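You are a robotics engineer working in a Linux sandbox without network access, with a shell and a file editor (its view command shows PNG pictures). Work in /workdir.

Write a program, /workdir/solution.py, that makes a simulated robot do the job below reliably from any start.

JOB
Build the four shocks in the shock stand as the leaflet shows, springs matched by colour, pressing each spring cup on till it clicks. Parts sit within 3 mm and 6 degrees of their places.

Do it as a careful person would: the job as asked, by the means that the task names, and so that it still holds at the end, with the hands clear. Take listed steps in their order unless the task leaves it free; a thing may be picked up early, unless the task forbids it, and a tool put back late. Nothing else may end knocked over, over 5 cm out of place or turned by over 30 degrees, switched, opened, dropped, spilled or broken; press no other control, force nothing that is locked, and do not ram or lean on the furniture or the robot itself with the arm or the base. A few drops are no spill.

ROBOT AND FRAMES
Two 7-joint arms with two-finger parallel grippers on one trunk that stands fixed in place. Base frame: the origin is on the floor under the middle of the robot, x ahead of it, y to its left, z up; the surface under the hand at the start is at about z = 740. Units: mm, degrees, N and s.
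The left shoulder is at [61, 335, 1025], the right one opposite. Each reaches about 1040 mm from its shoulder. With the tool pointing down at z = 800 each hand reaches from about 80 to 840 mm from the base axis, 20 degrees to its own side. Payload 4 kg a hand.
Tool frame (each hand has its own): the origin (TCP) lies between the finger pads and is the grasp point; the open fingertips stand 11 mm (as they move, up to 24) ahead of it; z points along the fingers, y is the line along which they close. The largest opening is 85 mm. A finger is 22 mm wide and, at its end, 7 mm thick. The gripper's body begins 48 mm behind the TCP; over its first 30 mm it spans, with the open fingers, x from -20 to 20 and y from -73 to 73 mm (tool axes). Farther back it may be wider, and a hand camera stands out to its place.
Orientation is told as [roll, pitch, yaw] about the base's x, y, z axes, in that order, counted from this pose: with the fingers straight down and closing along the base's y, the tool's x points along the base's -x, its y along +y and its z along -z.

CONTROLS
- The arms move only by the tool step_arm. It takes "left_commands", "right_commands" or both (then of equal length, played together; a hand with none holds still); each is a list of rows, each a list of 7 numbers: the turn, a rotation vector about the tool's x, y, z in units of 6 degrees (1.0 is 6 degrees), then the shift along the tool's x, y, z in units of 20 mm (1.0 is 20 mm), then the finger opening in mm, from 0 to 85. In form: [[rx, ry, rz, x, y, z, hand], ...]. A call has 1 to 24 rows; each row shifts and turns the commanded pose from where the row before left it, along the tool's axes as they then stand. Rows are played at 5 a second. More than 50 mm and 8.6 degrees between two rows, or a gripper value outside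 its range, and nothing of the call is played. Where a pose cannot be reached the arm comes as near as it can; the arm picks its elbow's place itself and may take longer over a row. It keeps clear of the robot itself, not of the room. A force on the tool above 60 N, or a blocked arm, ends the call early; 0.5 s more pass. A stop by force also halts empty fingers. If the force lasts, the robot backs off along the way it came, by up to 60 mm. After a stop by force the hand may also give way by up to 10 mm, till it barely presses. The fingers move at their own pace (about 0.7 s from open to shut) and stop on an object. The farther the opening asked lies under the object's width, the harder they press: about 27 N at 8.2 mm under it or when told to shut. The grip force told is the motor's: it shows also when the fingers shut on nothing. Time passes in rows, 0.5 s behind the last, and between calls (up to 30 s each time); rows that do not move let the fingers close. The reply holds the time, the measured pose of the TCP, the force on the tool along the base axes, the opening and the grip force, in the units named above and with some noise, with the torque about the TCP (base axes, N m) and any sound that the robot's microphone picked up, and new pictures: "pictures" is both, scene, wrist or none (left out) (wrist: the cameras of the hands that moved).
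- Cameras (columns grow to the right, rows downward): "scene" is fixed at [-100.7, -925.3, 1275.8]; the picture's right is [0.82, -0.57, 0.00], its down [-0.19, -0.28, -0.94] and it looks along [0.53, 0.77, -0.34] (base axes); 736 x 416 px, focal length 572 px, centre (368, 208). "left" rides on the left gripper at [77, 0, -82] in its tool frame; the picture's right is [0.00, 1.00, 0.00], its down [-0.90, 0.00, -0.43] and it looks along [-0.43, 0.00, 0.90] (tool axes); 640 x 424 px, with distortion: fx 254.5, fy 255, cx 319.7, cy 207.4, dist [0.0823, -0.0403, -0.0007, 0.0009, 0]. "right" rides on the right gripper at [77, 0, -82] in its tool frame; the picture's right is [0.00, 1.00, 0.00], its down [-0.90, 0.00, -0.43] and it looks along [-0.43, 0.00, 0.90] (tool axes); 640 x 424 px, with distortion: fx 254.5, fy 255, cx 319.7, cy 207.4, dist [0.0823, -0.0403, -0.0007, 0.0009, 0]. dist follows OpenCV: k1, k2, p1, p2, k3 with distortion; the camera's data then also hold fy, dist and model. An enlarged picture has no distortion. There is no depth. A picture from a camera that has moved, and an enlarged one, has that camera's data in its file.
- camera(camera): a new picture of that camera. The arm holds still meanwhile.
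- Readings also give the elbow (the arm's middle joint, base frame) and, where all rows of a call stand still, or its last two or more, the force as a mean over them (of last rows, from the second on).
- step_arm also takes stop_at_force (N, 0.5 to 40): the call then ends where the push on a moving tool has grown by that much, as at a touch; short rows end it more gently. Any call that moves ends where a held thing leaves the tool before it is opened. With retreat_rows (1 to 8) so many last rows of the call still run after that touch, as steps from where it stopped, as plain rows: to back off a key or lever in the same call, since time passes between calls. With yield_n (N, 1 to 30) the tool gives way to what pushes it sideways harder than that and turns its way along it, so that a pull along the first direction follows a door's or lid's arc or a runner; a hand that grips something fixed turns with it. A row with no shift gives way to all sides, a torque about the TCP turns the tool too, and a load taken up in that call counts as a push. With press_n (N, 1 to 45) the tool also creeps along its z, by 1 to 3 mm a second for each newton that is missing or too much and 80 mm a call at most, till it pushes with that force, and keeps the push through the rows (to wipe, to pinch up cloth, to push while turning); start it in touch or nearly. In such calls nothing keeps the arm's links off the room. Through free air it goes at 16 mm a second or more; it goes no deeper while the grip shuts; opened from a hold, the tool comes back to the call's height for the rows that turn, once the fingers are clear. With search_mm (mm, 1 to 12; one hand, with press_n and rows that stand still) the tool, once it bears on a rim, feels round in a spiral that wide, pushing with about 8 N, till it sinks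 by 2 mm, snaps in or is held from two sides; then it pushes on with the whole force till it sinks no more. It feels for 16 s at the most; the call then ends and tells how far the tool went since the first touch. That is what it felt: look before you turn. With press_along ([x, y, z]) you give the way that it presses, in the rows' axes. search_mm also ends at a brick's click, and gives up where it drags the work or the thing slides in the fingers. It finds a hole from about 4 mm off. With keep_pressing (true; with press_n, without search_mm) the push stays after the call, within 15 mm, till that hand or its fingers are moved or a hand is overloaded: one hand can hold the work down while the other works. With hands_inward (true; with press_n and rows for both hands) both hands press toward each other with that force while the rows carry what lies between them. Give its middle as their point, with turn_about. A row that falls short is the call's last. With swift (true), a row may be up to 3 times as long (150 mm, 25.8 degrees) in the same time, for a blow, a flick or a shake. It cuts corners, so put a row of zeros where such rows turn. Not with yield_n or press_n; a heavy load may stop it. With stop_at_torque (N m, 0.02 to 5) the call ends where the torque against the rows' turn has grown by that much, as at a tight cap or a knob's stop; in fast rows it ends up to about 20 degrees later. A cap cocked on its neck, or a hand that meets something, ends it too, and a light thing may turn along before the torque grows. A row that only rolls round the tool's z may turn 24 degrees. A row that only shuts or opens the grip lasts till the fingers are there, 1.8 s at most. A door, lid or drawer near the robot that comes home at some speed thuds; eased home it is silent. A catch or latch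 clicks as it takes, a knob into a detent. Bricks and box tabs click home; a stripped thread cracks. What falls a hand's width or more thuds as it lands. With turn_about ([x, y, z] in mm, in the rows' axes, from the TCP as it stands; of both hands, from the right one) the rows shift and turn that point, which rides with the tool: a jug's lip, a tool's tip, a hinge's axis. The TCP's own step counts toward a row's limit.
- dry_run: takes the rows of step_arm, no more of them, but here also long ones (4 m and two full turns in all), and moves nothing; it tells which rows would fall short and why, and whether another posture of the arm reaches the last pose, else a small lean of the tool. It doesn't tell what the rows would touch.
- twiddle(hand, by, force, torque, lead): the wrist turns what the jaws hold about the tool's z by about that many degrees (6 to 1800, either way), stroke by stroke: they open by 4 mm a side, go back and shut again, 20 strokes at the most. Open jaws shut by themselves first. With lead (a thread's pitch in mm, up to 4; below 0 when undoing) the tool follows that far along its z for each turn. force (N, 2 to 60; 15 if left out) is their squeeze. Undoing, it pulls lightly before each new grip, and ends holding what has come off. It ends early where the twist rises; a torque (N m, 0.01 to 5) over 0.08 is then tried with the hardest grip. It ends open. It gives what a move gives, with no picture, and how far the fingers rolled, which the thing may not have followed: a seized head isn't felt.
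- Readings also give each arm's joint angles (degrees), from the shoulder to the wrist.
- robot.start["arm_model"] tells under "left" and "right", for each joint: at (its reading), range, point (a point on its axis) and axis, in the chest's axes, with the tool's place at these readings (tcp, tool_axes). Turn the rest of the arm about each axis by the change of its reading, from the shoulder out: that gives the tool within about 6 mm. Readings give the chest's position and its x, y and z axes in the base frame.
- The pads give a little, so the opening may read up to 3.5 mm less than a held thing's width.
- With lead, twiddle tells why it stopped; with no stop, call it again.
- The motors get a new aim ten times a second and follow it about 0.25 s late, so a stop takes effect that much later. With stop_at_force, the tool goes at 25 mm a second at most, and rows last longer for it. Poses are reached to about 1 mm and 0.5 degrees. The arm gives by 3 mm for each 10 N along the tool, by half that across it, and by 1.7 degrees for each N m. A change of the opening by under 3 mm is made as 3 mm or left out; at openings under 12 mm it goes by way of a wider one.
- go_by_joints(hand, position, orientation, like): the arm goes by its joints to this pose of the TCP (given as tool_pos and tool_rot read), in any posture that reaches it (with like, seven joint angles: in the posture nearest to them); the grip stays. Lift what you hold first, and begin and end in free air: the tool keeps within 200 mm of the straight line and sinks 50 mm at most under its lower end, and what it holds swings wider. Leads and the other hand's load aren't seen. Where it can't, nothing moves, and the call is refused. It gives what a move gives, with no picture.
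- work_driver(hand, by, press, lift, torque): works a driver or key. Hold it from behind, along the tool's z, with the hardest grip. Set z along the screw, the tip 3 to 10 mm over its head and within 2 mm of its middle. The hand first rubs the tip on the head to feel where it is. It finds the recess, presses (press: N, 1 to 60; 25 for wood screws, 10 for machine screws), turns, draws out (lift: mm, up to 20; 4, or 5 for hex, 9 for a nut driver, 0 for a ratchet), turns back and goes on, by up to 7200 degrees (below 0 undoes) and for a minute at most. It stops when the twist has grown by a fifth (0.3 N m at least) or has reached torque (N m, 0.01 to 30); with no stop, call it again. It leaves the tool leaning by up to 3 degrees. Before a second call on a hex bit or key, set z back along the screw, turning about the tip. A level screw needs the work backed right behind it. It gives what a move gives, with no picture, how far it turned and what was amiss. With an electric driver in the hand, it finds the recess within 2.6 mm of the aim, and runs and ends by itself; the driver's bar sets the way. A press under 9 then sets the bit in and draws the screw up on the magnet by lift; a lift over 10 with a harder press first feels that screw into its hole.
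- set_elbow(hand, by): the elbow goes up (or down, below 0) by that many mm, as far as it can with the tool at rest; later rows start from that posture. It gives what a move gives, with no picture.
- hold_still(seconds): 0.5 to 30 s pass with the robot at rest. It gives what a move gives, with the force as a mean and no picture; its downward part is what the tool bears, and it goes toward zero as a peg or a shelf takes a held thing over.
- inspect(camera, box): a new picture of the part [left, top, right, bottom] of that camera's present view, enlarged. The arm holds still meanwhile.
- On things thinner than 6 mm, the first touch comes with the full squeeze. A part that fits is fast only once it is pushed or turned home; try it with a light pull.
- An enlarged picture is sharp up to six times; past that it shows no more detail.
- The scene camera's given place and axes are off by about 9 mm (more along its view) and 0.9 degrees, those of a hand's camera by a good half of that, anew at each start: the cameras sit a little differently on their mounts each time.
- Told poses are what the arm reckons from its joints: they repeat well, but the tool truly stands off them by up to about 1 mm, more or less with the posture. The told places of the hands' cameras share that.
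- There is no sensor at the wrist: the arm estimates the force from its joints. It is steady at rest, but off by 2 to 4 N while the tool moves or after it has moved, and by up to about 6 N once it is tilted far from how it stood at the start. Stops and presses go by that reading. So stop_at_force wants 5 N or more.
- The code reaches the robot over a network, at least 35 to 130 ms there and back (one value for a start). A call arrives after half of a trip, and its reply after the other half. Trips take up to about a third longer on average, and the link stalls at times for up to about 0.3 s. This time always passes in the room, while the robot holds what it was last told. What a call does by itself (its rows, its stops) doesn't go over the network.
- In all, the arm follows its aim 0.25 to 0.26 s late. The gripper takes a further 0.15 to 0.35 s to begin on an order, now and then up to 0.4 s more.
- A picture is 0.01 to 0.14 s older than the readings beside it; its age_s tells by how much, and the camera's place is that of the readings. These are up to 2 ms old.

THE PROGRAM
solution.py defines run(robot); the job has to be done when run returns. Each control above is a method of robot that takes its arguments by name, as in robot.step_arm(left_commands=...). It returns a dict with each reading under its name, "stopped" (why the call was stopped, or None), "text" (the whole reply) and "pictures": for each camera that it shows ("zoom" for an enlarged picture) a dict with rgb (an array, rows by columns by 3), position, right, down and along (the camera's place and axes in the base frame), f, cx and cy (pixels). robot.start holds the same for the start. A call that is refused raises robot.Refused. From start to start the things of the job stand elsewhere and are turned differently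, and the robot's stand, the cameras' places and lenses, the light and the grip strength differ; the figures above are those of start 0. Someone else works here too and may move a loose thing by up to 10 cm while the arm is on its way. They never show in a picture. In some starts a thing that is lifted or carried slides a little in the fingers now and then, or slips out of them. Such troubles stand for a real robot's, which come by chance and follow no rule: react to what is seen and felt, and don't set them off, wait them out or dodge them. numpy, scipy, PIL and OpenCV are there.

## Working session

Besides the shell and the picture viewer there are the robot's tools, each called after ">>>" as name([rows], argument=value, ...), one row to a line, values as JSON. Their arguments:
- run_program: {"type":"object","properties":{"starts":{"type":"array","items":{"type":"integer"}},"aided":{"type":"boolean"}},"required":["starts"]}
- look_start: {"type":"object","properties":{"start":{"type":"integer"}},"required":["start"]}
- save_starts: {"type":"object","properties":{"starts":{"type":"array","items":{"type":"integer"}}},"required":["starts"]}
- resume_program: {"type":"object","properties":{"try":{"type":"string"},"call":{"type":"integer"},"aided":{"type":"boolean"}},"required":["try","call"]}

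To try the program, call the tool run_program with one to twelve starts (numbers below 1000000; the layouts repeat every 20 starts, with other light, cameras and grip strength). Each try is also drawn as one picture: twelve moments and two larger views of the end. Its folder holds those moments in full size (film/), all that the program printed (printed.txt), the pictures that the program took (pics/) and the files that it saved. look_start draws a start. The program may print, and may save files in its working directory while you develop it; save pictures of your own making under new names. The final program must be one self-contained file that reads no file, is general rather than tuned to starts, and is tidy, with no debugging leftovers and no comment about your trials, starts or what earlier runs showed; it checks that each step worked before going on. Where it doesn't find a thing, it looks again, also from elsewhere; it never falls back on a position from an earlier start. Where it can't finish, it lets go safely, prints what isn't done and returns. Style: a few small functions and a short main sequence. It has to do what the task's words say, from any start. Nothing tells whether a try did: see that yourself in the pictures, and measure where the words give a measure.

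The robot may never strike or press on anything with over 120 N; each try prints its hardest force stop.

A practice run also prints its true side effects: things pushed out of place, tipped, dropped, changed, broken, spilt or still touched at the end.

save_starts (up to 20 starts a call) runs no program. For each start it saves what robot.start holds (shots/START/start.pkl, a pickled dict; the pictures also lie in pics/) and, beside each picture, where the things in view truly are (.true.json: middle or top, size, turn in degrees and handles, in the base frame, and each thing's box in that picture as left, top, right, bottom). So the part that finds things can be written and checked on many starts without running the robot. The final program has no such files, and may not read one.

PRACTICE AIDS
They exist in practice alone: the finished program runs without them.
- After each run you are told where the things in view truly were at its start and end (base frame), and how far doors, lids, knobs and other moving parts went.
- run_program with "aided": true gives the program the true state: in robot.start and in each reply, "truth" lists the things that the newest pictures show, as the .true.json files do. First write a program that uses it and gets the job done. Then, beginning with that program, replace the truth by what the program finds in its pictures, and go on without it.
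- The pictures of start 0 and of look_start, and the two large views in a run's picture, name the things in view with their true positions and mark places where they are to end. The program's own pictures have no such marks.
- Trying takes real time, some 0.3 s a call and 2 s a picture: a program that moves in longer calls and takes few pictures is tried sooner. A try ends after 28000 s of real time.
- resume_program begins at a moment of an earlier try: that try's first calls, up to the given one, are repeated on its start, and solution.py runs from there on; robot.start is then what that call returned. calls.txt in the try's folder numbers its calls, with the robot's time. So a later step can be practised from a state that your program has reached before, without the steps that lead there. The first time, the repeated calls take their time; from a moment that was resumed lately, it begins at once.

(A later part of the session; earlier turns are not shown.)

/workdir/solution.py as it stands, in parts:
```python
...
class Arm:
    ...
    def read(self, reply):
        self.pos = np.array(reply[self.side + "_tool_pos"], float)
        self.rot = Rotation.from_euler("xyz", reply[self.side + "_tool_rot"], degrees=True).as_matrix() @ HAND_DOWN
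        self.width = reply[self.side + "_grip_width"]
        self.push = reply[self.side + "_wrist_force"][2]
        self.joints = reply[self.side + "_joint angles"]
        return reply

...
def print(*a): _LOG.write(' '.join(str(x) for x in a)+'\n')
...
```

>>> run_program(starts=[24,46,12,34,55,16], aided=true)

```text
start 24: the program crashed; ended at 5 s after 4 calls; force stops 0; side effects: none; picture: runs/006_start24/film.png
truly, at the start (base frame, mm): shock stand middle [457.0, 59.0, 757.0], turned 133.0 degrees; short shock absorber middle [453.0, 359.0, 764.0], turned 92.0 degrees; long shock absorber middle [464.0, 314.0, 764.0], turned 92.0 degrees; long shock absorber middle [466.0, 268.0, 764.0], turned 92.0 degrees; short shock absorber middle [458.0, 222.0, 764.0], turned 92.0 degrees; long coil spring middle [506.0, -153.0, 782.0], turned -96.0 degrees; short coil spring middle [501.0, -199.0, 773.0], turned -96.0 degrees; short coil spring middle [527.0, -252.0, 773.0], turned -96.0 degrees; long coil spring middle [514.0, -294.0, 782.0], turned -25.0 degrees; spring cup middle [410.0, -132.0, 750.0], turned -145.0 degrees; spring cup middle [462.0, -167.0, 752.0], turned 121.0 degrees; spring cup middle [412.0, -232.0, 752.0], turned 143.0 degrees; spring cup middle [432.0, -284.0, 752.0], turned -96.0 degrees; peg board middle [469.0, -218.0, 751.0], turned -96.0 degrees; notched board middle [466.0, 291.0, 752.0], turned -88.0 degrees; leaflet middle [698.0, 73.0, 873.0], turned -92.0 degrees
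truly, at the end (base frame, mm): shock stand middle [457.0, 59.0, 757.0], turned 133.0 degrees; short shock absorber middle [453.0, 359.0, 764.0], turned 92.0 degrees; long shock absorber middle [464.0, 314.0, 764.0], turned 92.0 degrees; long shock absorber middle [466.0, 268.0, 764.0], turned 92.0 degrees; short shock absorber middle [458.0, 222.0, 764.0], turned 92.0 degrees; long coil spring middle [506.0, -153.0, 782.0], turned -96.0 degrees; short coil spring middle [501.0, -199.0, 773.0], turned -96.0 degrees; short coil spring middle [527.0, -252.0, 773.0], turned -96.0 degrees; long coil spring middle [514.0, -294.0, 782.0], turned -25.0 degrees; spring cup middle [410.0, -132.0, 750.0], turned -145.0 degrees; spring cup middle [462.0, -167.0, 752.0], turned 121.0 degrees; spring cup middle [412.0, -232.0, 752.0], turned 143.0 degrees; spring cup middle [432.0, -284.0, 752.0], turned -96.0 degrees; leaflet middle [698.0, 73.0, 873.0], turned -92.0 degrees; notched board middle [466.0, 291.0, 752.0], turned -88.0 degrees; peg board middle [469.0, -218.0, 751.0], turned -96.0 degrees
Traceback (most recent call last):
  File "solution.py", line 260, in run
    arm.travel(arm.drawn_in(p,rot),rot);arm.look(pts)
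                                        ~~~~~~~~^^^^^
  File "solution.py", line 230, in _l
    v=_look(s,points);pic=dict(s.reply['pictures']['zoom']);pic['rgb']=cv2.imencode('.png',pic['rgb'])[1]
  File "solution.py", line 212, in look
    reply = self.read(self.robot.inspect(camera=self.side, box=box))
  File "solution.py", line 224, in _r
    s.reply=reply;_read(s,reply)
                  ~~~~~^^^^^^^^^
  File "solution.py", line 119, in read
    self.pos = np.array(reply[self.side + "_tool_pos"], float)
                        ~~~~~^^^^^^^^^^^^^^^^^^^^^^^^^
KeyError: 'left_tool_pos'

start 46: the program crashed; ended at 5 s after 4 calls; force stops 0; side effects: none; picture: runs/006_start46/film.png
truly, at the start (base frame, mm): shock stand middle [553.0, 129.0, 757.0], turned 105.0 degrees; short shock absorber middle [483.0, 453.0, 764.0], turned 87.0 degrees; long shock absorber middle [490.0, 406.0, 764.0], turned 87.0 degrees; long shock absorber middle [487.0, 360.0, 764.0], turned 87.0 degrees; short shock absorber middle [475.0, 315.0, 764.0], turned 87.0 degrees; long coil spring middle [506.0, -48.0, 782.0], turned 10.0 degrees; short coil spring middle [550.0, -97.0, 773.0], turned -90.0 degrees; short coil spring middle [576.0, -143.0, 773.0], turned 38.0 degrees; long coil spring middle [618.0, -195.0, 752.0], turned 88.0 degrees; spring cup middle [457.0, -16.0, 749.0], turned -5.0 degrees; spring cup middle [490.0, -97.0, 752.0], turned -90.0 degrees; spring cup middle [490.0, -143.0, 752.0], turned -90.0 degrees; spring cup middle [490.0, -189.0, 752.0], turned -90.0 degrees; notched board middle [489.0, 383.0, 752.0], turned -93.0 degrees; peg board middle [520.0, -120.0, 751.0], turned -90.0 degrees; leaflet middle [783.0, 167.0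, 873.0], turned -79.0 degrees
truly, at the end (base frame, mm): shock stand middle [553.0, 129.0, 757.0], turned 105.0 degrees; short shock absorber middle [483.0, 453.0, 764.0], turned 87.0 degrees; long shock absorber middle [490.0, 406.0, 764.0], turned 87.0 degrees; long shock absorber middle [487.0, 360.0, 764.0], turned 87.0 degrees; short shock absorber middle [475.0, 315.0, 764.0], turned 87.0 degrees; long coil spring middle [506.0, -48.0, 782.0], turned 10.0 degrees; short coil spring middle [550.0, -97.0, 773.0], turned -90.0 degrees; short coil spring middle [576.0, -143.0, 773.0], turned 38.0 degrees; long coil spring middle [618.0, -195.0, 752.0], turned 88.0 degrees; spring cup middle [457.0, -16.0, 749.0], turned -5.0 degrees; spring cup middle [490.0, -97.0, 752.0], turned -90.0 degrees; spring cup middle [490.0, -143.0, 752.0], turned -90.0 degrees; spring cup middle [490.0, -189.0, 752.0], turned -90.0 degrees; leaflet middle [783.0, 167.0, 873.0], turned -79.0 degrees; notched board middle [489.0, 383.0, 752.0], turned -93.0 degrees; peg board middle [520.0, -120.0, 751.0], turned -90.0 degrees
Traceback (most recent call last):
  File "solution.py", line 260, in run
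    arm.travel(arm.drawn_in(p,rot),rot);arm.look(pts)
                                        ~~~~~~~~^^^^^
  File "solution.py", line 230, in _l
    v=_look(s,points);pic=dict(s.reply['pictures']['zoom']);pic['rgb']=cv2.imencode('.png',pic['rgb'])[1]
  File "solution.py", line 212, in look
    reply = self.read(self.robot.inspect(camera=self.side, box=box))
  File "solution.py", line 224, in _r
    s.reply=reply;_read(s,reply)
                  ~~~~~^^^^^^^^^
  File "solution.py", line 119, in read
    self.pos = np.array(reply[self.side + "_tool_pos"], float)
                        ~~~~~^^^^^^^^^^^^^^^^^^^^^^^^^
KeyError: 'left_tool_pos'

start 12: the program crashed; ended at 5 s after 4 calls; force stops 0; side effects: none; picture: runs/006_start12/film.png
truly, at the start (base frame, mm): shock stand middle [445.0, 128.0, 757.0], turned 170.0 degrees; short shock absorber middle [465.0, 462.0, 764.0], turned 76.0 degrees; long shock absorber middle [463.0, 415.0, 764.0], turned 76.0 degrees; long shock absorber middle [452.0, 371.0, 764.0], turned 76.0 degrees; short shock absorber middle [433.0, 328.0, 764.0], turned 76.0 degrees; long coil spring middle [508.0, 20.0, 752.0], turned -1.0 degrees; short coil spring middle [506.0, -102.0, 773.0], turned -96.0 degrees; short coil spring middle [527.0, -145.0, 773.0], turned -76.0 degrees; long coil spring middle [571.0, -210.0, 752.0], turned 80.0 degrees; spring cup middle [422.0, -19.0, 750.0], turned -177.0 degrees; spring cup middle [446.0, -96.0, 752.0], turned -96.0 degrees; spring cup middle [442.0, -141.0, 752.0], turned -96.0 degrees; spring cup middle [437.0, -187.0, 752.0], turned -96.0 degrees; peg board middle [474.0, -121.0, 751.0], turned -96.0 degrees; leaflet middle [698.0, 184.0, 873.0],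 turned -98.0 degrees; notched board middle [459.0, 393.0, 752.0], turned -104.0 degrees
truly, at the end (base frame, mm): shock stand middle [445.0, 128.0, 757.0], turned 170.0 degrees; short shock absorber middle [465.0, 462.0, 764.0], turned 76.0 degrees; long shock absorber middle [463.0, 415.0, 764.0], turned 76.0 degrees; long shock absorber middle [452.0, 371.0, 764.0], turned 76.0 degrees; short shock absorber middle [433.0, 328.0, 764.0], turned 76.0 degrees; long coil spring middle [508.0, 20.0, 752.0], turned -1.0 degrees; short coil spring middle [506.0, -102.0, 773.0], turned -96.0 degrees; short coil spring middle [527.0, -145.0, 773.0], turned -76.0 degrees; long coil spring middle [571.0, -210.0, 752.0], turned 80.0 degrees; spring cup middle [422.0, -19.0, 750.0], turned -177.0 degrees; spring cup middle [446.0, -96.0, 752.0], turned -96.0 degrees; spring cup middle [442.0, -141.0, 752.0], turned -96.0 degrees; spring cup middle [437.0, -187.0, 752.0], turned -96.0 degrees; leaflet middle [698.0, 184.0, 873.0], turned -98.0 degrees; notched board middle [459.0, 393.0, 752.0], turned -104.0 degrees; peg board middle [474.0, -121.0, 751.0], turned -96.0 degrees
Traceback (most recent call last):
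  File "solution.py", line 260, in run
    arm.travel(arm.drawn_in(p,rot),rot);arm.look(pts)
                                        ~~~~~~~~^^^^^
  File "solution.py", line 230, in _l
    v=_look(s,points);pic=dict(s.reply['pictures']['zoom']);pic['rgb']=cv2.imencode('.png',pic['rgb'])[1]
  File "solution.py", line 212, in look
    reply = self.read(self.robot.inspect(camera=self.side, box=box))
  File "solution.py", line 224, in _r
    s.reply=reply;_read(s,reply)
                  ~~~~~^^^^^^^^^
  File "solution.py", line 119, in read
    self.pos = np.array(reply[self.side + "_tool_pos"], float)
                        ~~~~~^^^^^^^^^^^^^^^^^^^^^^^^^
KeyError: 'left_tool_pos'

start 34: the program crashed; ended at 5 s after 4 calls; force stops 0; side effects: none; picture: runs/006_start34/film.png
truly, at the start (base frame, mm): shock stand middle [579.0, -65.0, 757.0], turned -38.0 degrees; short shock absorber middle [556.0, 248.0, 764.0], turned 74.0 degrees; long shock absorber middle [552.0, 202.0, 764.0], turned 74.0 degrees; long shock absorber middle [539.0, 157.0, 764.0], turned 74.0 degrees; short shock absorber middle [518.0, 116.0, 764.0], turned 74.0 degrees; long coil spring middle [603.0, -220.0, 782.0], turned 146.0 degrees; short coil spring middle [585.0, -271.0, 773.0], turned -2.0 degrees; short coil spring middle [577.0, -319.0, 773.0], turned -142.0 degrees; long coil spring middle [607.0, -394.0, 782.0], turned 115.0 degrees; spring cup middle [540.0, -239.0, 752.0], turned -96.0 degrees; spring cup middle [508.0, -279.0, 752.0], turned 169.0 degrees; spring cup middle [531.0, -331.0, 752.0], turned -96.0 degrees; spring cup middle [527.0, -376.0, 752.0], turned -96.0 degrees; peg board middle [563.0, -311.0, 751.0], turned -96.0 degrees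; notched board middle [546.0, 179.0, 752.0], turned -106.0 degrees; leaflet middle [829.0, -35.0, 873.0], turned -101.0 degrees
truly, at the end (base frame, mm): shock stand middle [579.0, -65.0, 757.0], turned -38.0 degrees; short shock absorber middle [556.0, 248.0, 764.0], turned 74.0 degrees; long shock absorber middle [552.0, 202.0, 764.0], turned 74.0 degrees; long shock absorber middle [539.0, 157.0, 764.0], turned 74.0 degrees; short shock absorber middle [518.0, 116.0, 764.0], turned 74.0 degrees; long coil spring middle [603.0, -220.0, 782.0], turned 146.0 degrees; short coil spring middle [585.0, -271.0, 773.0], turned -2.0 degrees; short coil spring middle [577.0, -319.0, 773.0], turned -142.0 degrees; long coil spring middle [607.0, -394.0, 782.0], turned 115.0 degrees; spring cup middle [540.0, -239.0, 752.0], turned -96.0 degrees; spring cup middle [508.0, -279.0, 752.0], turned 169.0 degrees; spring cup middle [531.0, -331.0, 752.0], turned -96.0 degrees; spring cup middle [527.0, -376.0, 752.0], turned -96.0 degrees; leaflet middle [829.0, -35.0, 873.0], turned -101.0 degrees; notched board middle [546.0, 179.0, 752.0], turned -106.0 degrees; peg board middle [563.0, -311.0, 751.0], turned -96.0 degrees
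Traceback (most recent call last):
  File "solution.py", line 260, in run
    arm.travel(arm.drawn_in(p,rot),rot);arm.look(pts)
                                        ~~~~~~~~^^^^^
  File "solution.py", line 230, in _l
    v=_look(s,points);pic=dict(s.reply['pictures']['zoom']);pic['rgb']=cv2.imencode('.png',pic['rgb'])[1]
  File "solution.py", line 212, in look
    reply = self.read(self.robot.inspect(camera=self.side, box=box))
  File "solution.py", line 224, in _r
    s.reply=reply;_read(s,reply)
                  ~~~~~^^^^^^^^^
  File "solution.py", line 119, in read
    self.pos = np.array(reply[self.side + "_tool_pos"], float)
                        ~~~~~^^^^^^^^^^^^^^^^^^^^^^^^^
KeyError: 'left_tool_pos'

start 55: the program crashed; ended at 13 s after 5 calls; force stops 0; side effects: none; picture: runs/006_start55/film.png
truly, at the start (base frame, mm): shock stand middle [537.0, 133.0, 757.0], turned -82.0 degrees; short shock absorber middle [506.0, 460.0, 764.0], turned 84.0 degrees; long shock absorber middle [510.0, 413.0, 764.0], turned 84.0 degrees; long shock absorber middle [505.0, 367.0, 764.0], turned 84.0 degrees; short shock absorber middle [491.0, 322.0, 764.0], turned 84.0 degrees; long coil spring middle [660.0, -29.0, 752.0], turned 169.0 degrees; short coil spring middle [562.0, -125.0, 773.0], turned -95.0 degrees; short coil spring middle [558.0, -171.0, 773.0], turned -95.0 degrees; long coil spring middle [554.0, -216.0, 782.0], turned -95.0 degrees; spring cup middle [391.0, -48.0, 746.0], turned 96.0 degrees; spring cup middle [521.0, -110.0, 752.0], turned 92.0 degrees; spring cup middle [473.0, -148.0, 752.0], turned 127.0 degrees; spring cup middle [494.0, -211.0, 752.0], turned -95.0 degrees; notched board middle [508.0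, 390.0, 752.0], turned -96.0 degrees; peg board middle [530.0, -145.0, 751.0], turned -95.0 degrees; leaflet middle [760.0, 207.0, 873.0], turned -86.0 degrees
truly, at the end (base frame, mm): shock stand middle [537.0, 133.0, 757.0], turned -82.0 degrees; short shock absorber middle [506.0, 460.0, 764.0], turned 84.0 degrees; long shock absorber middle [510.0, 413.0, 764.0], turned 84.0 degrees; long shock absorber middle [505.0, 367.0, 764.0], turned 84.0 degrees; short shock absorber middle [491.0, 322.0, 764.0], turned 84.0 degrees; long coil spring middle [660.0, -29.0, 752.0], turned 169.0 degrees; short coil spring middle [562.0, -125.0, 773.0], turned -95.0 degrees; short coil spring middle [558.0, -171.0, 773.0], turned -95.0 degrees; long coil spring middle [554.0, -216.0, 782.0], turned -95.0 degrees; spring cup middle [391.0, -48.0, 746.0], turned 96.0 degrees; spring cup middle [521.0, -110.0, 752.0], turned 92.0 degrees; spring cup middle [473.0, -148.0, 752.0], turned 127.0 degrees; spring cup middle [494.0, -211.0, 752.0], turned -95.0 degrees; leaflet middle [760.0, 207.0, 873.0], turned -86.0 degrees; notched board middle [508.0, 390.0, 752.0], turned -96.0 degrees; peg board middle [530.0, -145.0, 751.0], turned -95.0 degrees
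Traceback (most recent call last):
  File "solution.py", line 260, in run
    arm.travel(arm.drawn_in(p,rot),rot);arm.look(pts)
                                        ~~~~~~~~^^^^^
  File "solution.py", line 230, in _l
    v=_look(s,points);pic=dict(s.reply['pictures']['zoom']);pic['rgb']=cv2.imencode('.png',pic['rgb'])[1]
  File "solution.py", line 212, in look
    reply = self.read(self.robot.inspect(camera=self.side, box=box))
  File "solution.py", line 224, in _r
    s.reply=reply;_read(s,reply)
                  ~~~~~^^^^^^^^^
  File "solution.py", line 119, in read
    self.pos = np.array(reply[self.side + "_tool_pos"], float)
                        ~~~~~^^^^^^^^^^^^^^^^^^^^^^^^^
KeyError: 'left_tool_pos'

start 16: the program crashed; ended at 5 s after 4 calls; force stops 0; side effects: none; picture: runs/006_start16/film.png
truly, at the start (base frame, mm): shock stand middle [510.0, 78.0, 757.0], turned -18.0 degrees; short shock absorber middle [502.0, 405.0, 764.0], turned 116.0 degrees; long shock absorber middle [530.0, 368.0, 764.0], turned 116.0 degrees; long shock absorber middle [550.0, 326.0, 764.0], turned 116.0 degrees; short shock absorber middle [561.0, 281.0, 764.0], turned 116.0 degrees; long coil spring middle [624.0, -92.0, 752.0], turned 91.0 degrees; short coil spring middle [550.0, -147.0, 773.0], turned -90.0 degrees; short coil spring middle [550.0, -193.0, 773.0], turned -90.0 degrees; long coil spring middle [550.0, -239.0, 782.0], turned -90.0 degrees; spring cup middle [534.0, -80.0, 752.0], turned -13.0 degrees; spring cup middle [459.0, -114.0, 752.0], turned 74.0 degrees; spring cup middle [492.0, -167.0, 752.0], turned -75.0 degrees; spring cup middle [490.0, -239.0, 752.0], turned -90.0 degrees; peg board middle [520.0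, -170.0, 751.0], turned -90.0 degrees; notched board middle [541.0, 347.0, 752.0], turned -64.0 degrees; leaflet middle [770.0, 110.0, 873.0], turned -92.0 degrees
truly, at the end (base frame, mm): shock stand middle [510.0, 78.0, 757.0], turned -18.0 degrees; short shock absorber middle [502.0, 405.0, 764.0], turned 116.0 degrees; long shock absorber middle [530.0, 368.0, 764.0], turned 116.0 degrees; long shock absorber middle [550.0, 326.0, 764.0], turned 116.0 degrees; short shock absorber middle [561.0, 281.0, 764.0], turned 116.0 degrees; long coil spring middle [624.0, -92.0, 752.0], turned 91.0 degrees; short coil spring middle [550.0, -147.0, 773.0], turned -90.0 degrees; short coil spring middle [550.0, -193.0, 773.0], turned -90.0 degrees; long coil spring middle [550.0, -239.0, 782.0], turned -90.0 degrees; spring cup middle [534.0, -80.0, 752.0], turned -13.0 degrees; spring cup middle [459.0, -114.0, 752.0], turned 74.0 degrees; spring cup middle [492.0, -167.0, 752.0], turned -75.0 degrees; spring cup middle [490.0, -239.0, 752.0], turned -90.0 degrees; leaflet middle [770.0, 110.0, 873.0], turned -92.0 degrees; notched board middle [541.0, 347.0, 752.0], turned -64.0 degrees; peg board middle [520.0, -170.0, 751.0], turned -90.0 degrees
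Traceback (most recent call last):
  File "solution.py", line 260, in run
    arm.travel(arm.drawn_in(p,rot),rot);arm.look(pts)
                                        ~~~~~~~~^^^^^
  File "solution.py", line 230, in _l
    v=_look(s,points);pic=dict(s.reply['pictures']['zoom']);pic['rgb']=cv2.imencode('.png',pic['rgb'])[1]
  File "solution.py", line 212, in look
    reply = self.read(self.robot.inspect(camera=self.side, box=box))
  File "solution.py", line 224, in _r
    s.reply=reply;_read(s,reply)
                  ~~~~~^^^^^^^^^
  File "solution.py", line 119, in read
    self.pos = np.array(reply[self.side + "_tool_pos"], float)
                        ~~~~~^^^^^^^^^^^^^^^^^^^^^^^^^
KeyError: 'left_tool_pos'
```

```bash
cd /workdir; ls runs; cat runs/*start55/log.txt | cut -c1-150 | head -24; grep -c . runs/*/log.txt; grep '!' runs/00[6-9]*/log.txt runs/01*/log.txt; grep -c go_by runs/*/calls.txt
```

```text
002_start2
003_start2
004_start2
005_start2
006_start12
006_start16
006_start24
006_start34
006_start46
006_start55
     travel 3.1 right [ 400. -420.  980.] w76 D440 q [-40  12 -30 107   7  62  98]
     travel 12.5 left [560.9 158.6 917. ] w66 D565 q [  2  40 -30  80  21  66  98]
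runs/004_start2/log.txt:59
runs/005_start2/log.txt:121
runs/006_start12/log.txt:2
runs/006_start16/log.txt:2
runs/006_start24/log.txt:2
runs/006_start34/log.txt:2
runs/006_start46/log.txt:2
runs/006_start55/log.txt:2
runs/002_start2/calls.txt:0
runs/003_start2/calls.txt:0
runs/004_start2/calls.txt:0
runs/005_start2/calls.txt:0
runs/006_start12/calls.txt:0
runs/006_start16/calls.txt:0
runs/006_start24/calls.txt:0
runs/006_start34/calls.txt:0
runs/006_start46/calls.txt:0
runs/006_start55/calls.txt:0grep: runs/01*/log.txt: No such file or directory
```

```bash
cd /workdir; ls; ls w runs; cat w/p1.py w/p2.py w/p3.py w/dev.py
```

```text
pics
runs
shots
solution.py
start0
w
runs:
002_start2
003_start2
004_start2
005_start2
006_start12
006_start16
006_start24
006_start34
006_start46
006_start55

w:
a.png
b.png
ba0.py
dev.py
exp_lib.py
feas.py
fix3.pkl
helix.py
last.sh
m_left0.png
m_left1.png
m_right0.png
m_right1.png
m_scene0.png
m_scene1.png
mont.py
ortho.py
p1.py
p2.py
p3.py
unroll.py
vis0.py
"""Builds four shocks in the shock stand: shocks into their sockets, springs on, cups pressed home.

The hand cameras are calibrated on the stand, and every part is found by fitting its model to pictures.
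A part is put in from above; one that lies is picked up by one hand and taken by its top by the other.
Lengths are in mm, angles in degrees.
"""
from dataclasses import dataclass, replace
from functools import lru_cache
from itertools import product

import cv2
import numpy as np
from scipy.ndimage import gaussian_filter1d
from scipy.optimize import least_squares
from scipy.spatial.transform import Rotation

X, Y, UP = np.eye(3)
HAND_DOWN = np.diag([-1.0, 1.0, -1.0])
TABLE = 740.0
SAFE = TABLE + 152.0        # whatever travels stays above this height, clear of the built shocks
WRIST = 309.5               # from the TCP back to the wrist's centre
REACH = 716.0               # from the shoulder to the wrist's centre, a little short of full stretch


class Trouble(Exception):
    """A step did not go as planned."""


# ---------------------------------------------------------------- geometry

def unit(v):
    return v / np.maximum(np.linalg.norm(v, axis=-1, keepdims=True), 1e-9)


def turn(rotvec):
    return Rotation.from_rotvec(rotvec, degrees=True).as_matrix()


def turn_of(matrix):
    return Rotation.from_matrix(matrix).as_rotvec(degrees=True)


def angle(a, b):
    return np.degrees(np.arccos(np.clip(unit(a) @ unit(b), -1, 1)))


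def swing(a, b):
    """The shortest turn that takes direction a to direction b."""
    return unit(np.cross(a, b)) * angle(a, b)


def bearing(v):
    return np.degrees(np.arctan2(v[1], v[0]))


def hand_down(yaw):
    return turn(UP * yaw) @ HAND_DOWN


def tilt_and_yaw(rot):
    tilt = swing(-UP, rot[:, 2])
    return tilt, bearing(-turn(-tilt) @ rot[:, 0])


def fingertip(opening):
    """How far the fingertips stand ahead of the TCP."""
    return np.sqrt(57.5 ** 2 - (opening / 2 - 5.5) ** 2) - 33.0


def corners(boxes):
    """The eight corners of each box, given by its middle and half sizes."""
    return boxes[:, None, 0] + boxes[:, None, 1] * np.array(list(product((-1, 1), repeat=3)))


# ---------------------------------------------------------------- pictures

def camera_axes(picture):
    return Rotation.from_matrix(np.array([picture["right"], picture["down"], picture["along"]]).T).as_matrix()


class View:
    """An enlarged picture with its camera, as maps of how blue, how orange and how dark each pixel is."""

    def __init__(self, picture, white, mount, fingers):
        self.told = np.array(picture["position"], float), camera_axes(picture)
        self.f, self.centre = picture["f"], np.array([picture["cx"], picture["cy"]]) - 0.5
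        self.set_mount(mount)
        self.rgb = picture["rgb"]

    def set_mount(self, mount):
        """Corrects the camera's told place by a shift and a turn in its own axes."""
        pos, axes = self.told
        self.pos, self.axes = pos + axes @ mount[:3], axes @ turn(mount[3:])

    def project(self, points):
        local = (points - self.pos) @ self.axes
        return self.f * local[..., :2] / np.maximum(local[..., 2:], 1.0) + self.centre

def white_of(rgb): return np.ones(3)

# ---------------------------------------------------------------- arms

class Arm:
    """One arm with its gripper and camera."""

    def __init__(self, robot, side):
        self.robot, self.side, self.sign = robot, side, 1 if side == "left" else -1
        start = robot.start
        self.shoulder = np.add(start["chest position"], start["arm_model"][side]["point"][1])
        self.read(start)
        self.lens = start["pictures"][side]
        self.eye = self.rot.T @ (self.lens["position"] - self.pos), self.rot.T @ camera_axes(self.lens)
        self.white = white_of(self.lens["rgb"])
        self.mount = np.zeros(6)
        self.opening = 40.0
        self.held = None    # the part in the fingers, in tool axes

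    def read(self, reply):
        self.pos = np.array(reply[self.side + "_tool_pos"], float)
        self.rot = Rotation.from_euler("xyz", reply[self.side + "_tool_rot"], degrees=True).as_matrix() @ HAND_DOWN
        self.width = reply[self.side + "_grip_width"]
        self.push = reply[self.side + "_wrist_force"][2]
        self.joints = reply[self.side + "_joint angles"]
        return reply

    def boxes(self, opening):
        """The hand as boxes in tool axes: two fingers, two linkages, the body and the camera."""
        tip, half = fingertip(opening), opening / 2
        sides = [[(0, s * (half + 6), tip - 19), (11, 6, 19)] for s in (-1, 1)]
        sides += [[(0, s * (half / 2 + 28), tip - 66), (18, 22, 28)] for s in (-1, 1)]
        camera = self.eye[0] - 12 * self.eye[1][:, 2]
        return np.array(sides + [[(0, 0, -200), (42, 46, 135)], [camera, (25, 23, 22)]], float)

    def stretch(self, pos, rot):
        return np.linalg.norm(pos - WRIST * rot[:, 2] - self.shoulder)

    def winding(self, pos, rot):
        """The hand's turn from having its camera toward the shoulder; the wrist can't pass 0 or 360."""
        return self.sign * (tilt_and_yaw(rot)[1] - bearing(pos - self.shoulder)) % 360

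    def reaches(self, pos, rot):
        return self.stretch(pos, rot) < REACH and 30 < self.winding(pos, rot) < 330

    def yaw_to(self, pos, rot):
        """The turn about the vertical that leads to a pose without winding the wrist past its stop."""
        now = self.winding(self.pos, self.rot)
        now += 360 * round((180 - self.joints[6] - now) / 360)
        around = bearing(pos - self.shoulder) - bearing(self.pos - self.shoulder)
        return self.sign * (self.winding(pos, rot) - now) + around

    def play(self, poses, **stops):
        """Passes through the poses, one to a row, and returns the last reply."""
        rows, last = [], (self.pos, self.rot)
        for pos, rot in poses:
            step = np.r_[turn_of(last[1].T @ rot) / 6, last[1].T @ (pos - last[0]) / 20, self.opening]
            rows.append(step.tolist())
            last = pos, rot
        for first in range(0, len(rows), 24):
            reply = self.read(self.robot.step_arm(**{self.side + "_commands": rows[first:first + 24]}, **stops))
            if self.held and self.width < 4:
                self.held = None
                raise Trouble("the part left the fingers")
            if reply["stopped"]:
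                break
        return reply

    def line(self, pos, rot=None, step=30.0, **stops):
        """A straight move with at most a small turn."""
        twist = np.zeros(3) if rot is None else turn_of(rot @ self.rot.T)
        count = int(max(np.linalg.norm(pos - self.pos) / step, np.linalg.norm(twist) / 6)) + 1
        shares = np.arange(1, count + 1) / count
        return self.play([(self.pos + s * (pos - self.pos), turn(s * twist) @ self.rot) for s in shares], **stops)

    def is_at(self, pos, rot):
        return np.linalg.norm(pos - self.pos) < 5 and np.linalg.norm(turn_of(rot @ self.rot.T)) < 3

    def travel(self, pos, rot):
        """A move through free air with any turn."""
        (tilt, yaw), new_tilt = tilt_and_yaw(self.rot), tilt_and_yaw(rot)[0]
        spin, lean = self.yaw_to(pos, rot), new_tilt - tilt
        count = int(max(np.linalg.norm(pos - self.pos) / 42, np.linalg.norm([*lean, spin]) / 7.8)) + 1
        self.play([(self.pos + s * (pos - self.pos), turn(tilt + s * lean) @ hand_down(yaw + s * spin))
                   for s in np.arange(1, count + 1) / count])
        if not self.is_at(pos, rot):
            posture = [-self.sign * bearing(pos - self.shoulder), 35, 0, 85, 0, 60, 180 - self.winding(pos, rot)]
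            angles = Rotation.from_matrix(rot @ HAND_DOWN).as_euler("xyz", degrees=True)
            self.read(self.robot.go_by_joints(hand=self.side, position=pos.tolist(), orientation=angles.tolist(),
                                              like=[float(q) for q in posture]))
        if not self.is_at(pos, rot):
            raise Trouble(f"the {self.side} arm fell short")

    def set_fingers(self, opening):
        self.opening = float(opening)
        self.play([(self.pos, self.rot)] * 2)

    def drawn_in(self, pos, rot):
        """The nearest place at the same height that is in reach."""
        while self.stretch(pos, rot) > REACH:
            pos = pos + 5 * unit((self.shoulder - pos) * [1, 1, 0])
        return pos

    def look(self, points):
        """An enlarged picture that covers the points, as far as the camera sees them."""
        lens = self.lens
        local = ((points - self.pos) @ self.rot - self.eye[0]) @ self.eye[1]
        pixels = lens["f"] * local[:, :2] / np.maximum(local[:, 2:], 1.0) + [lens["cx"], lens["cy"]]
        size = np.array(lens["rgb"].shape[1::-1])
        low, high = np.clip(pixels.min(0), 0, size), np.clip(pixels.max(0), 0, size)
        half = size * max(((high - low) / size).max(), 1 / 6) / 2
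        middle = np.clip((low + high) / 2, half, size - half)
        box = [int(round(v)) for v in (*(middle - half), *(middle + half))]
        reply = self.read(self.robot.inspect(camera=self.side, box=box))
        fingers = corners(self.boxes(self.width)[:4]) @ self.rot.T + self.pos
        return View(reply["pictures"]["zoom"], self.white, self.mount, fingers)


# ---- development logging
import pickle as _pk, builtins as _b, time as _t
_LOG=open('log.txt','w',buffering=1);_VIEWS=[];_TAG=['']
def print(*a): _LOG.write(' '.join(str(x) for x in a)+'\n')
np.set_printoptions(suppress=True,precision=1,linewidth=200)
_read=Arm.read
def _r(s,reply):
    s.reply=reply;_read(s,reply)
    if reply.get('stopped') or 'heard' in reply['text']: print('     !',reply['time_s'],s.side,(reply['stopped'] or '')[:110],reply.get('heard',''))
    return reply
Arm.read=_r
_look=Arm.look
def _l(s,points):
    v=_look(s,points);pic=dict(s.reply['pictures']['zoom']);pic['rgb']=cv2.imencode('.png',pic['rgb'])[1]
    v.index=len(_VIEWS)
    rec=dict(tag=_TAG[0],side=s.side,pic=pic,pos=s.pos,rot=s.rot,width=s.width,eye=s.eye,white=s.white,mount=s.mount,truth=s.reply.get('truth'),t=s.reply['time_s'],points=points,held=None if not s.held else dict(s.held.__dict__))
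    _VIEWS.append(1)
    with open('views.pkl','ab') as f:_pk.dump(rec,f)
    return v
Arm.look=_l
_travel=Arm.travel
def _tr(s,pos,rot):
    w=s.winding(pos,rot);_travel(s,pos,rot);print('     travel',s.reply['time_s'],s.side,pos,'w%d D%d'%(w,s.stretch(pos,rot)),'q',np.round(s.joints).astype(int))
Arm.travel=_tr
```

```bash
cd /workdir; cat w/vis0.py w/ba0.py w/mont.py; python3 - <<'E'
s=open('solution.py').read()
i=s.find('def run')
print(s[i-1500:])
E
```

```text
import numpy as np, cv2
from scipy.spatial.transform import Rotation as Rot
from scipy.optimize import least_squares
from scipy.ndimage import map_coordinates, gaussian_filter1d
Z=np.array([0,0,1.])
def unit(v): v=np.asarray(v,float); return v/np.linalg.norm(v,axis=-1,keepdims=True)
class View:
    def __init__(s,pic,fix=np.zeros(6)):
        s.pic=pic;s.rgb=pic['rgb'].astype(np.float32)
        A=np.array([pic['right'],pic['down'],pic['along']],float).T
        s.told=Rot.from_matrix(A).as_matrix();s.f=np.array([pic['f'],pic.get('fy',pic['f'])]);s.c=np.array([pic['cx'],pic['cy']])-0.5
        s.k=pic.get('dist');s.mount(fix)
    def mount(s,fix):
        s.pos=s.pic['position']+s.told@fix[:3];s.axes=s.told@Rot.from_rotvec(fix[3:],degrees=True).as_matrix()
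    def project(s,P):
        q=(np.asarray(P,float)-s.pos)@s.axes;xy=q[...,:2]/np.maximum(q[...,2:],1)
        if s.k is not None:
            k=s.k;x,y=xy[...,0],xy[...,1];r=x*x+y*y;g=1+k[0]*r+k[1]*r*r
            xy=np.stack([x*g+2*k[2]*x*y+k[3]*(r+2*x*x),y*g+k[2]*(r+2*y*y)+2*k[3]*x*y],-1)
        return xy*s.f+s.c
    def sample(s,img,uv):
        sh=uv.shape[:-1];u=uv.reshape(-1,1,2).astype(np.float32)
        if len(sh)==2: return cv2.remap(img,uv.astype(np.float32),None,cv2.INTER_LINEAR,borderMode=cv2.BORDER_REPLICATE)
        return map_coordinates(img,[uv[...,1],uv[...,0]],order=1,mode='nearest')
def contour(prof,o,a,eye,step=1.0):
    prof=np.array(prof,float);d=eye-o;h=d@a;e0=d-h*a;rho=np.linalg.norm(e0);e0=e0/rho;e1=np.cross(a,e0)
    seg=np.diff(prof,axis=0);nrm=unit(np.c_[seg[:,0],-seg[:,1]])
    P=[];T=[];N=[];I=[]
    def rad(ph): return np.cos(ph)[:,None]*e0+np.sin(ph)[:,None]*e1
    for i,(nr,na) in enumerate(nrm):
        z,r=prof[i]
        if abs(nr)>1e-6:
            c=(r-na*(h-z)/nr)/rho
            if abs(c)<1:
                n=max(1,int(np.hypot(*seg[i])/step));t=(np.arange(n)+.5)/n
                for sg in(1,-1):
                    e=rad(np.array([sg*np.arccos(c)]))[0]
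                    P.append(o+np.outer(z+t*seg[i,0],a)+np.outer(r+t*seg[i,1],e));N.append(np.tile(nr*e+na*a,(n,1)));T.append(np.tile(seg[i,0]*a+seg[i,1]*e,(n,1)));I+=[i]*n
        if i>0 and r>0 and nrm[i-1,0]*na-nrm[i-1,1]*nr>0:
            ph=np.arange(0,2*np.pi,step/r);fa=[m[0]*(rho*np.cos(ph)-r)+m[1]*(h-z) for m in nrm[i-1:i+1]]
            e=rad(ph[fa[0]*fa[1]<0]);m=nrm[i-1]+nrm[i];p=o+z*a+r*e
            P.append(p);T.append(np.cross(a,e));N.append(m[0]*e+m[1]*a);I+=[i]*len(e)
    P,T,N=np.vstack(P),np.vstack(T),np.vstack(N)
    n=unit(np.cross(T,P-eye));n*=np.sign((n*N).sum(1))[:,None]
    return P,n,np.array(I)
def edges(v,img,P,N,reach,minstep=12):
    uv=v.project(P);d=v.project(P+.1*N)-uv;sc=np.linalg.norm(d,axis=1)*10;n=unit(d)
    R=max(2.5,reach*np.median(sc));t=np.arange(-R-1.5,R+1.5,.5)
    prof=v.sample(img,uv[:,None]+t[None,:,None]*n[:,None])
    g=-gaussian_filter1d(prof,1.5,axis=1,order=1,mode='nearest')
    k=np.clip(np.argmax(g*np.exp(-.5*(t/R)**2),1),1,len(t)-2);i=np.arange(len(k))
    a,b,c=g[i,k-1],g[i,k],g[i,k+1];off=t[k]+.5*np.clip((a-c)/(2*np.minimum(a-2*b+c,-1e-6)),-1,1)
    H,W=img.shape
    ok=(b*6>minstep)&(uv[:,0]>3)&(uv[:,0]<W-4)&(uv[:,1]>3)&(uv[:,1]<H-4)
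    return uv+off[:,None]*n,n,sc,ok
import sys,pickle;sys.path.insert(0,'w')
from vis0 import *
from mont import mont
L=pickle.load(open('runs/003_start2/log.pkl','rb'))
def prof(d): return [(0,0),(0,d[0]),(d[1]-.5,d[0]),(d[1],d[0]-.5),(d[1],0)]
def socks(x,pitch): a=np.array([np.cos(x[3]),np.sin(x[3]),0]);return [x[:3]+a*pitch*(k-1.5) for k in range(4)]
fixes={}
for side in('left','right'):
    V=[View(l[4]) for l in L if l[0]=='stz' and l[1]==side]
    x=np.r_[493+8,53,748,np.radians(-101),np.zeros(6),42,16.5,26]
    for reach in(8,5,3,2,1,.7,.5):
        obs=[]
        for v in V:
            v.mount(x[4:10])
            for k,o in enumerate(socks(x,x[10])):
                P,N,I=contour(prof(x[11:]),o,Z,v.pos,1.5)
                f=(v.rgb[...,2]-v.rgb[...,0])*(1 if k<2 else -1)
                e,n,sc,ok=edges(v,f,P,N,reach,30)
                Q=(P-o)[ok];obs.append((v,k,np.c_[Q[:,:2]/x[11],Q[:,2]/x[12]],e[ok],n[ok],sc[ok]))
        def res(x):
            for v in V:v.mount(x[4:10])
            S=socks(x,x[10])
            return np.concatenate([((v.project(S[k]+Q*x[[11,11,12]])-e)*n).sum(1)/sc for v,k,Q,e,n,sc in obs]+[x[4:10]*.05,(x[10:]-[42,16.5,26])*(reach>2)*10])
        r=least_squares(res,x,loss='cauchy',f_scale=reach/3,x_scale='jac');x=r.x
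    print(side,np.round(x,2),np.degrees(x[3]),np.median(abs(r.fun)))
    print([round(float(np.median(abs(np.concatenate([((v.project(socks(x,x[10])[k]+Q*x[[11,11,12]])-e)*n).sum(1)/sc for v,k,Q,e,n,sc in obs if v is w])))),2) for w in V])
    fixes[side]=x[4:10]
pickle.dump(fixes,open('w/fix3.pkl','wb'))
import sys,cv2,numpy as np
def mont(files,out,cols=2,w=None):
    ims=[cv2.imread(f) if isinstance(f,str) else f for f in files]
    if w: ims=[cv2.resize(i,(w,int(i.shape[0]*w/i.shape[1])),interpolation=cv2.INTER_AREA if w<i.shape[1] else cv2.INTER_CUBIC) for i in ims]
    H=max(i.shape[0] for i in ims);W=max(i.shape[1] for i in ims)
    rows=(len(ims)+cols-1)//cols
    m=np.zeros((rows*H,cols*W,3),np.uint8)
    for k,i in enumerate(ims):
        m[k//cols*H:k//cols*H+i.shape[0],k%cols*W:k%cols*W+i.shape[1]]=i
    cv2.imwrite(out,m)
if __name__=='__main__':
    mont(sys.argv[4:],sys.argv[1],int(sys.argv[2]),int(sys.argv[3]))
w',buffering=1);_VIEWS=[];_TAG=['']
def print(*a): _LOG.write(' '.join(str(x) for x in a)+'\n')
np.set_printoptions(suppress=True,precision=1,linewidth=200)
_read=Arm.read
def _r(s,reply):
    s.reply=reply;_read(s,reply)
    if reply.get('stopped') or 'heard' in reply['text']: print('     !',reply['time_s'],s.side,(reply['stopped'] or '')[:110],reply.get('heard',''))
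    return reply
Arm.read=_r
_look=Arm.look
def _l(s,points):
    v=_look(s,points);pic=dict(s.reply['pictures']['zoom']);pic['rgb']=cv2.imencode('.png',pic['rgb'])[1]
    v.index=len(_VIEWS)
    rec=dict(tag=_TAG[0],side=s.side,pic=pic,pos=s.pos,rot=s.rot,width=s.width,eye=s.eye,white=s.white,mount=s.mount,truth=s.reply.get('truth'),t=s.reply['time_s'],points=points,held=None if not s.held else dict(s.held.__dict__))
    _VIEWS.append(1)
    with open('views.pkl','ab') as f:_pk.dump(rec,f)
    return v
Arm.look=_l
_travel=Arm.travel
def _tr(s,pos,rot):
    w=s.winding(pos,rot);_travel(s,pos,rot);print('     travel',s.reply['time_s'],s.side,pos,'w%d D%d'%(w,s.stretch(pos,rot)),'q',np.round(s.joints).astype(int))
Arm.travel=_tr
def patch(c,hx,hy): return c+np.array([[a*hx,b*hy,0] for a in(-1,1) for b in(-1,1)])
def pair(arm,c,r):
    rot=hand_down(90*arm.sign);h=max(250,2.3*r);out=[]
    c=np.array([c[0],c[1],TABLE+15])
    for dx in ((40,-70) if arm.pos[0]>c[0] else (-70,40)):
        p=np.array([c[0]+dx,c[1],TABLE+h-76])-rot[:,0]*(77-.14*h)
        arm.travel(arm.drawn_in(p,rot),rot);arm.look(patch(c,1.4*r,r))
def run(robot):
    L,R=Arm(robot,'left'),Arm(robot,'right');T=robot.camera(camera='scene')['truth']
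    get=lambda n:[t for t in T if n in t['name']]
    st=get('stand')[0];S=np.array(st['centre']);row=turn(UP*st['yaw'])[:,0]
    pts=corners(np.array([[(0,0,0),(95,30,18)]]))[0]@turn(UP*st['yaw']).T+S
    def park(a): a.travel(np.array([400,420*a.sign,980.]),hand_down(90*a.sign))
    park(R)
    for arm in(L,R):
        _TAG[0]='cal';az=bearing(S-arm.shoulder)
        for w,lean in((70,0),(150,0),(230,0),(170,30)):
            rot=turn(turn(UP*az)@Y*-lean)@hand_down(az+arm.sign*w)
            p=S-rot[:,0]*35-rot[:,2]*(160+lean)
            arm.travel(arm.drawn_in(p,rot),rot);arm.look(pts)
        _TAG[0]='survey';pair(arm,[480,S[1]+260*arm.sign],160)
        if arm is L: things=get('absorber')[:1]
        else:
            sp=get('coil');cups=sorted(get('cup'),key=lambda t:-t['tilt'])
            things=[t for t in sp if t['tilt']>45]+[sp[1]]+cups[:2]
        for t in things:
            c=np.array(t['centre']);_TAG[0]='pair '+t['name'];pair(arm,c,85)
            _TAG[0]='near '+t['name']
            rot=hand_down(t['yaw']+90) if 'abs' in t['name'] else hand_down(-90 if t['tilt']>45 else -130)
            p=np.array([c[0],c[1],t['foot_top_z'][1]+45]);arm.travel(np.array([c[0],c[1],916]),rot);arm.line(p)
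            h=max(t['size'])/2+8
            arm.look(corners(np.array([[c,(h,h,13) if t['tilt']>45 else (24,24,h)]]))[0]);arm.line(np.array([c[0],c[1],916]))
        park(arm)
```

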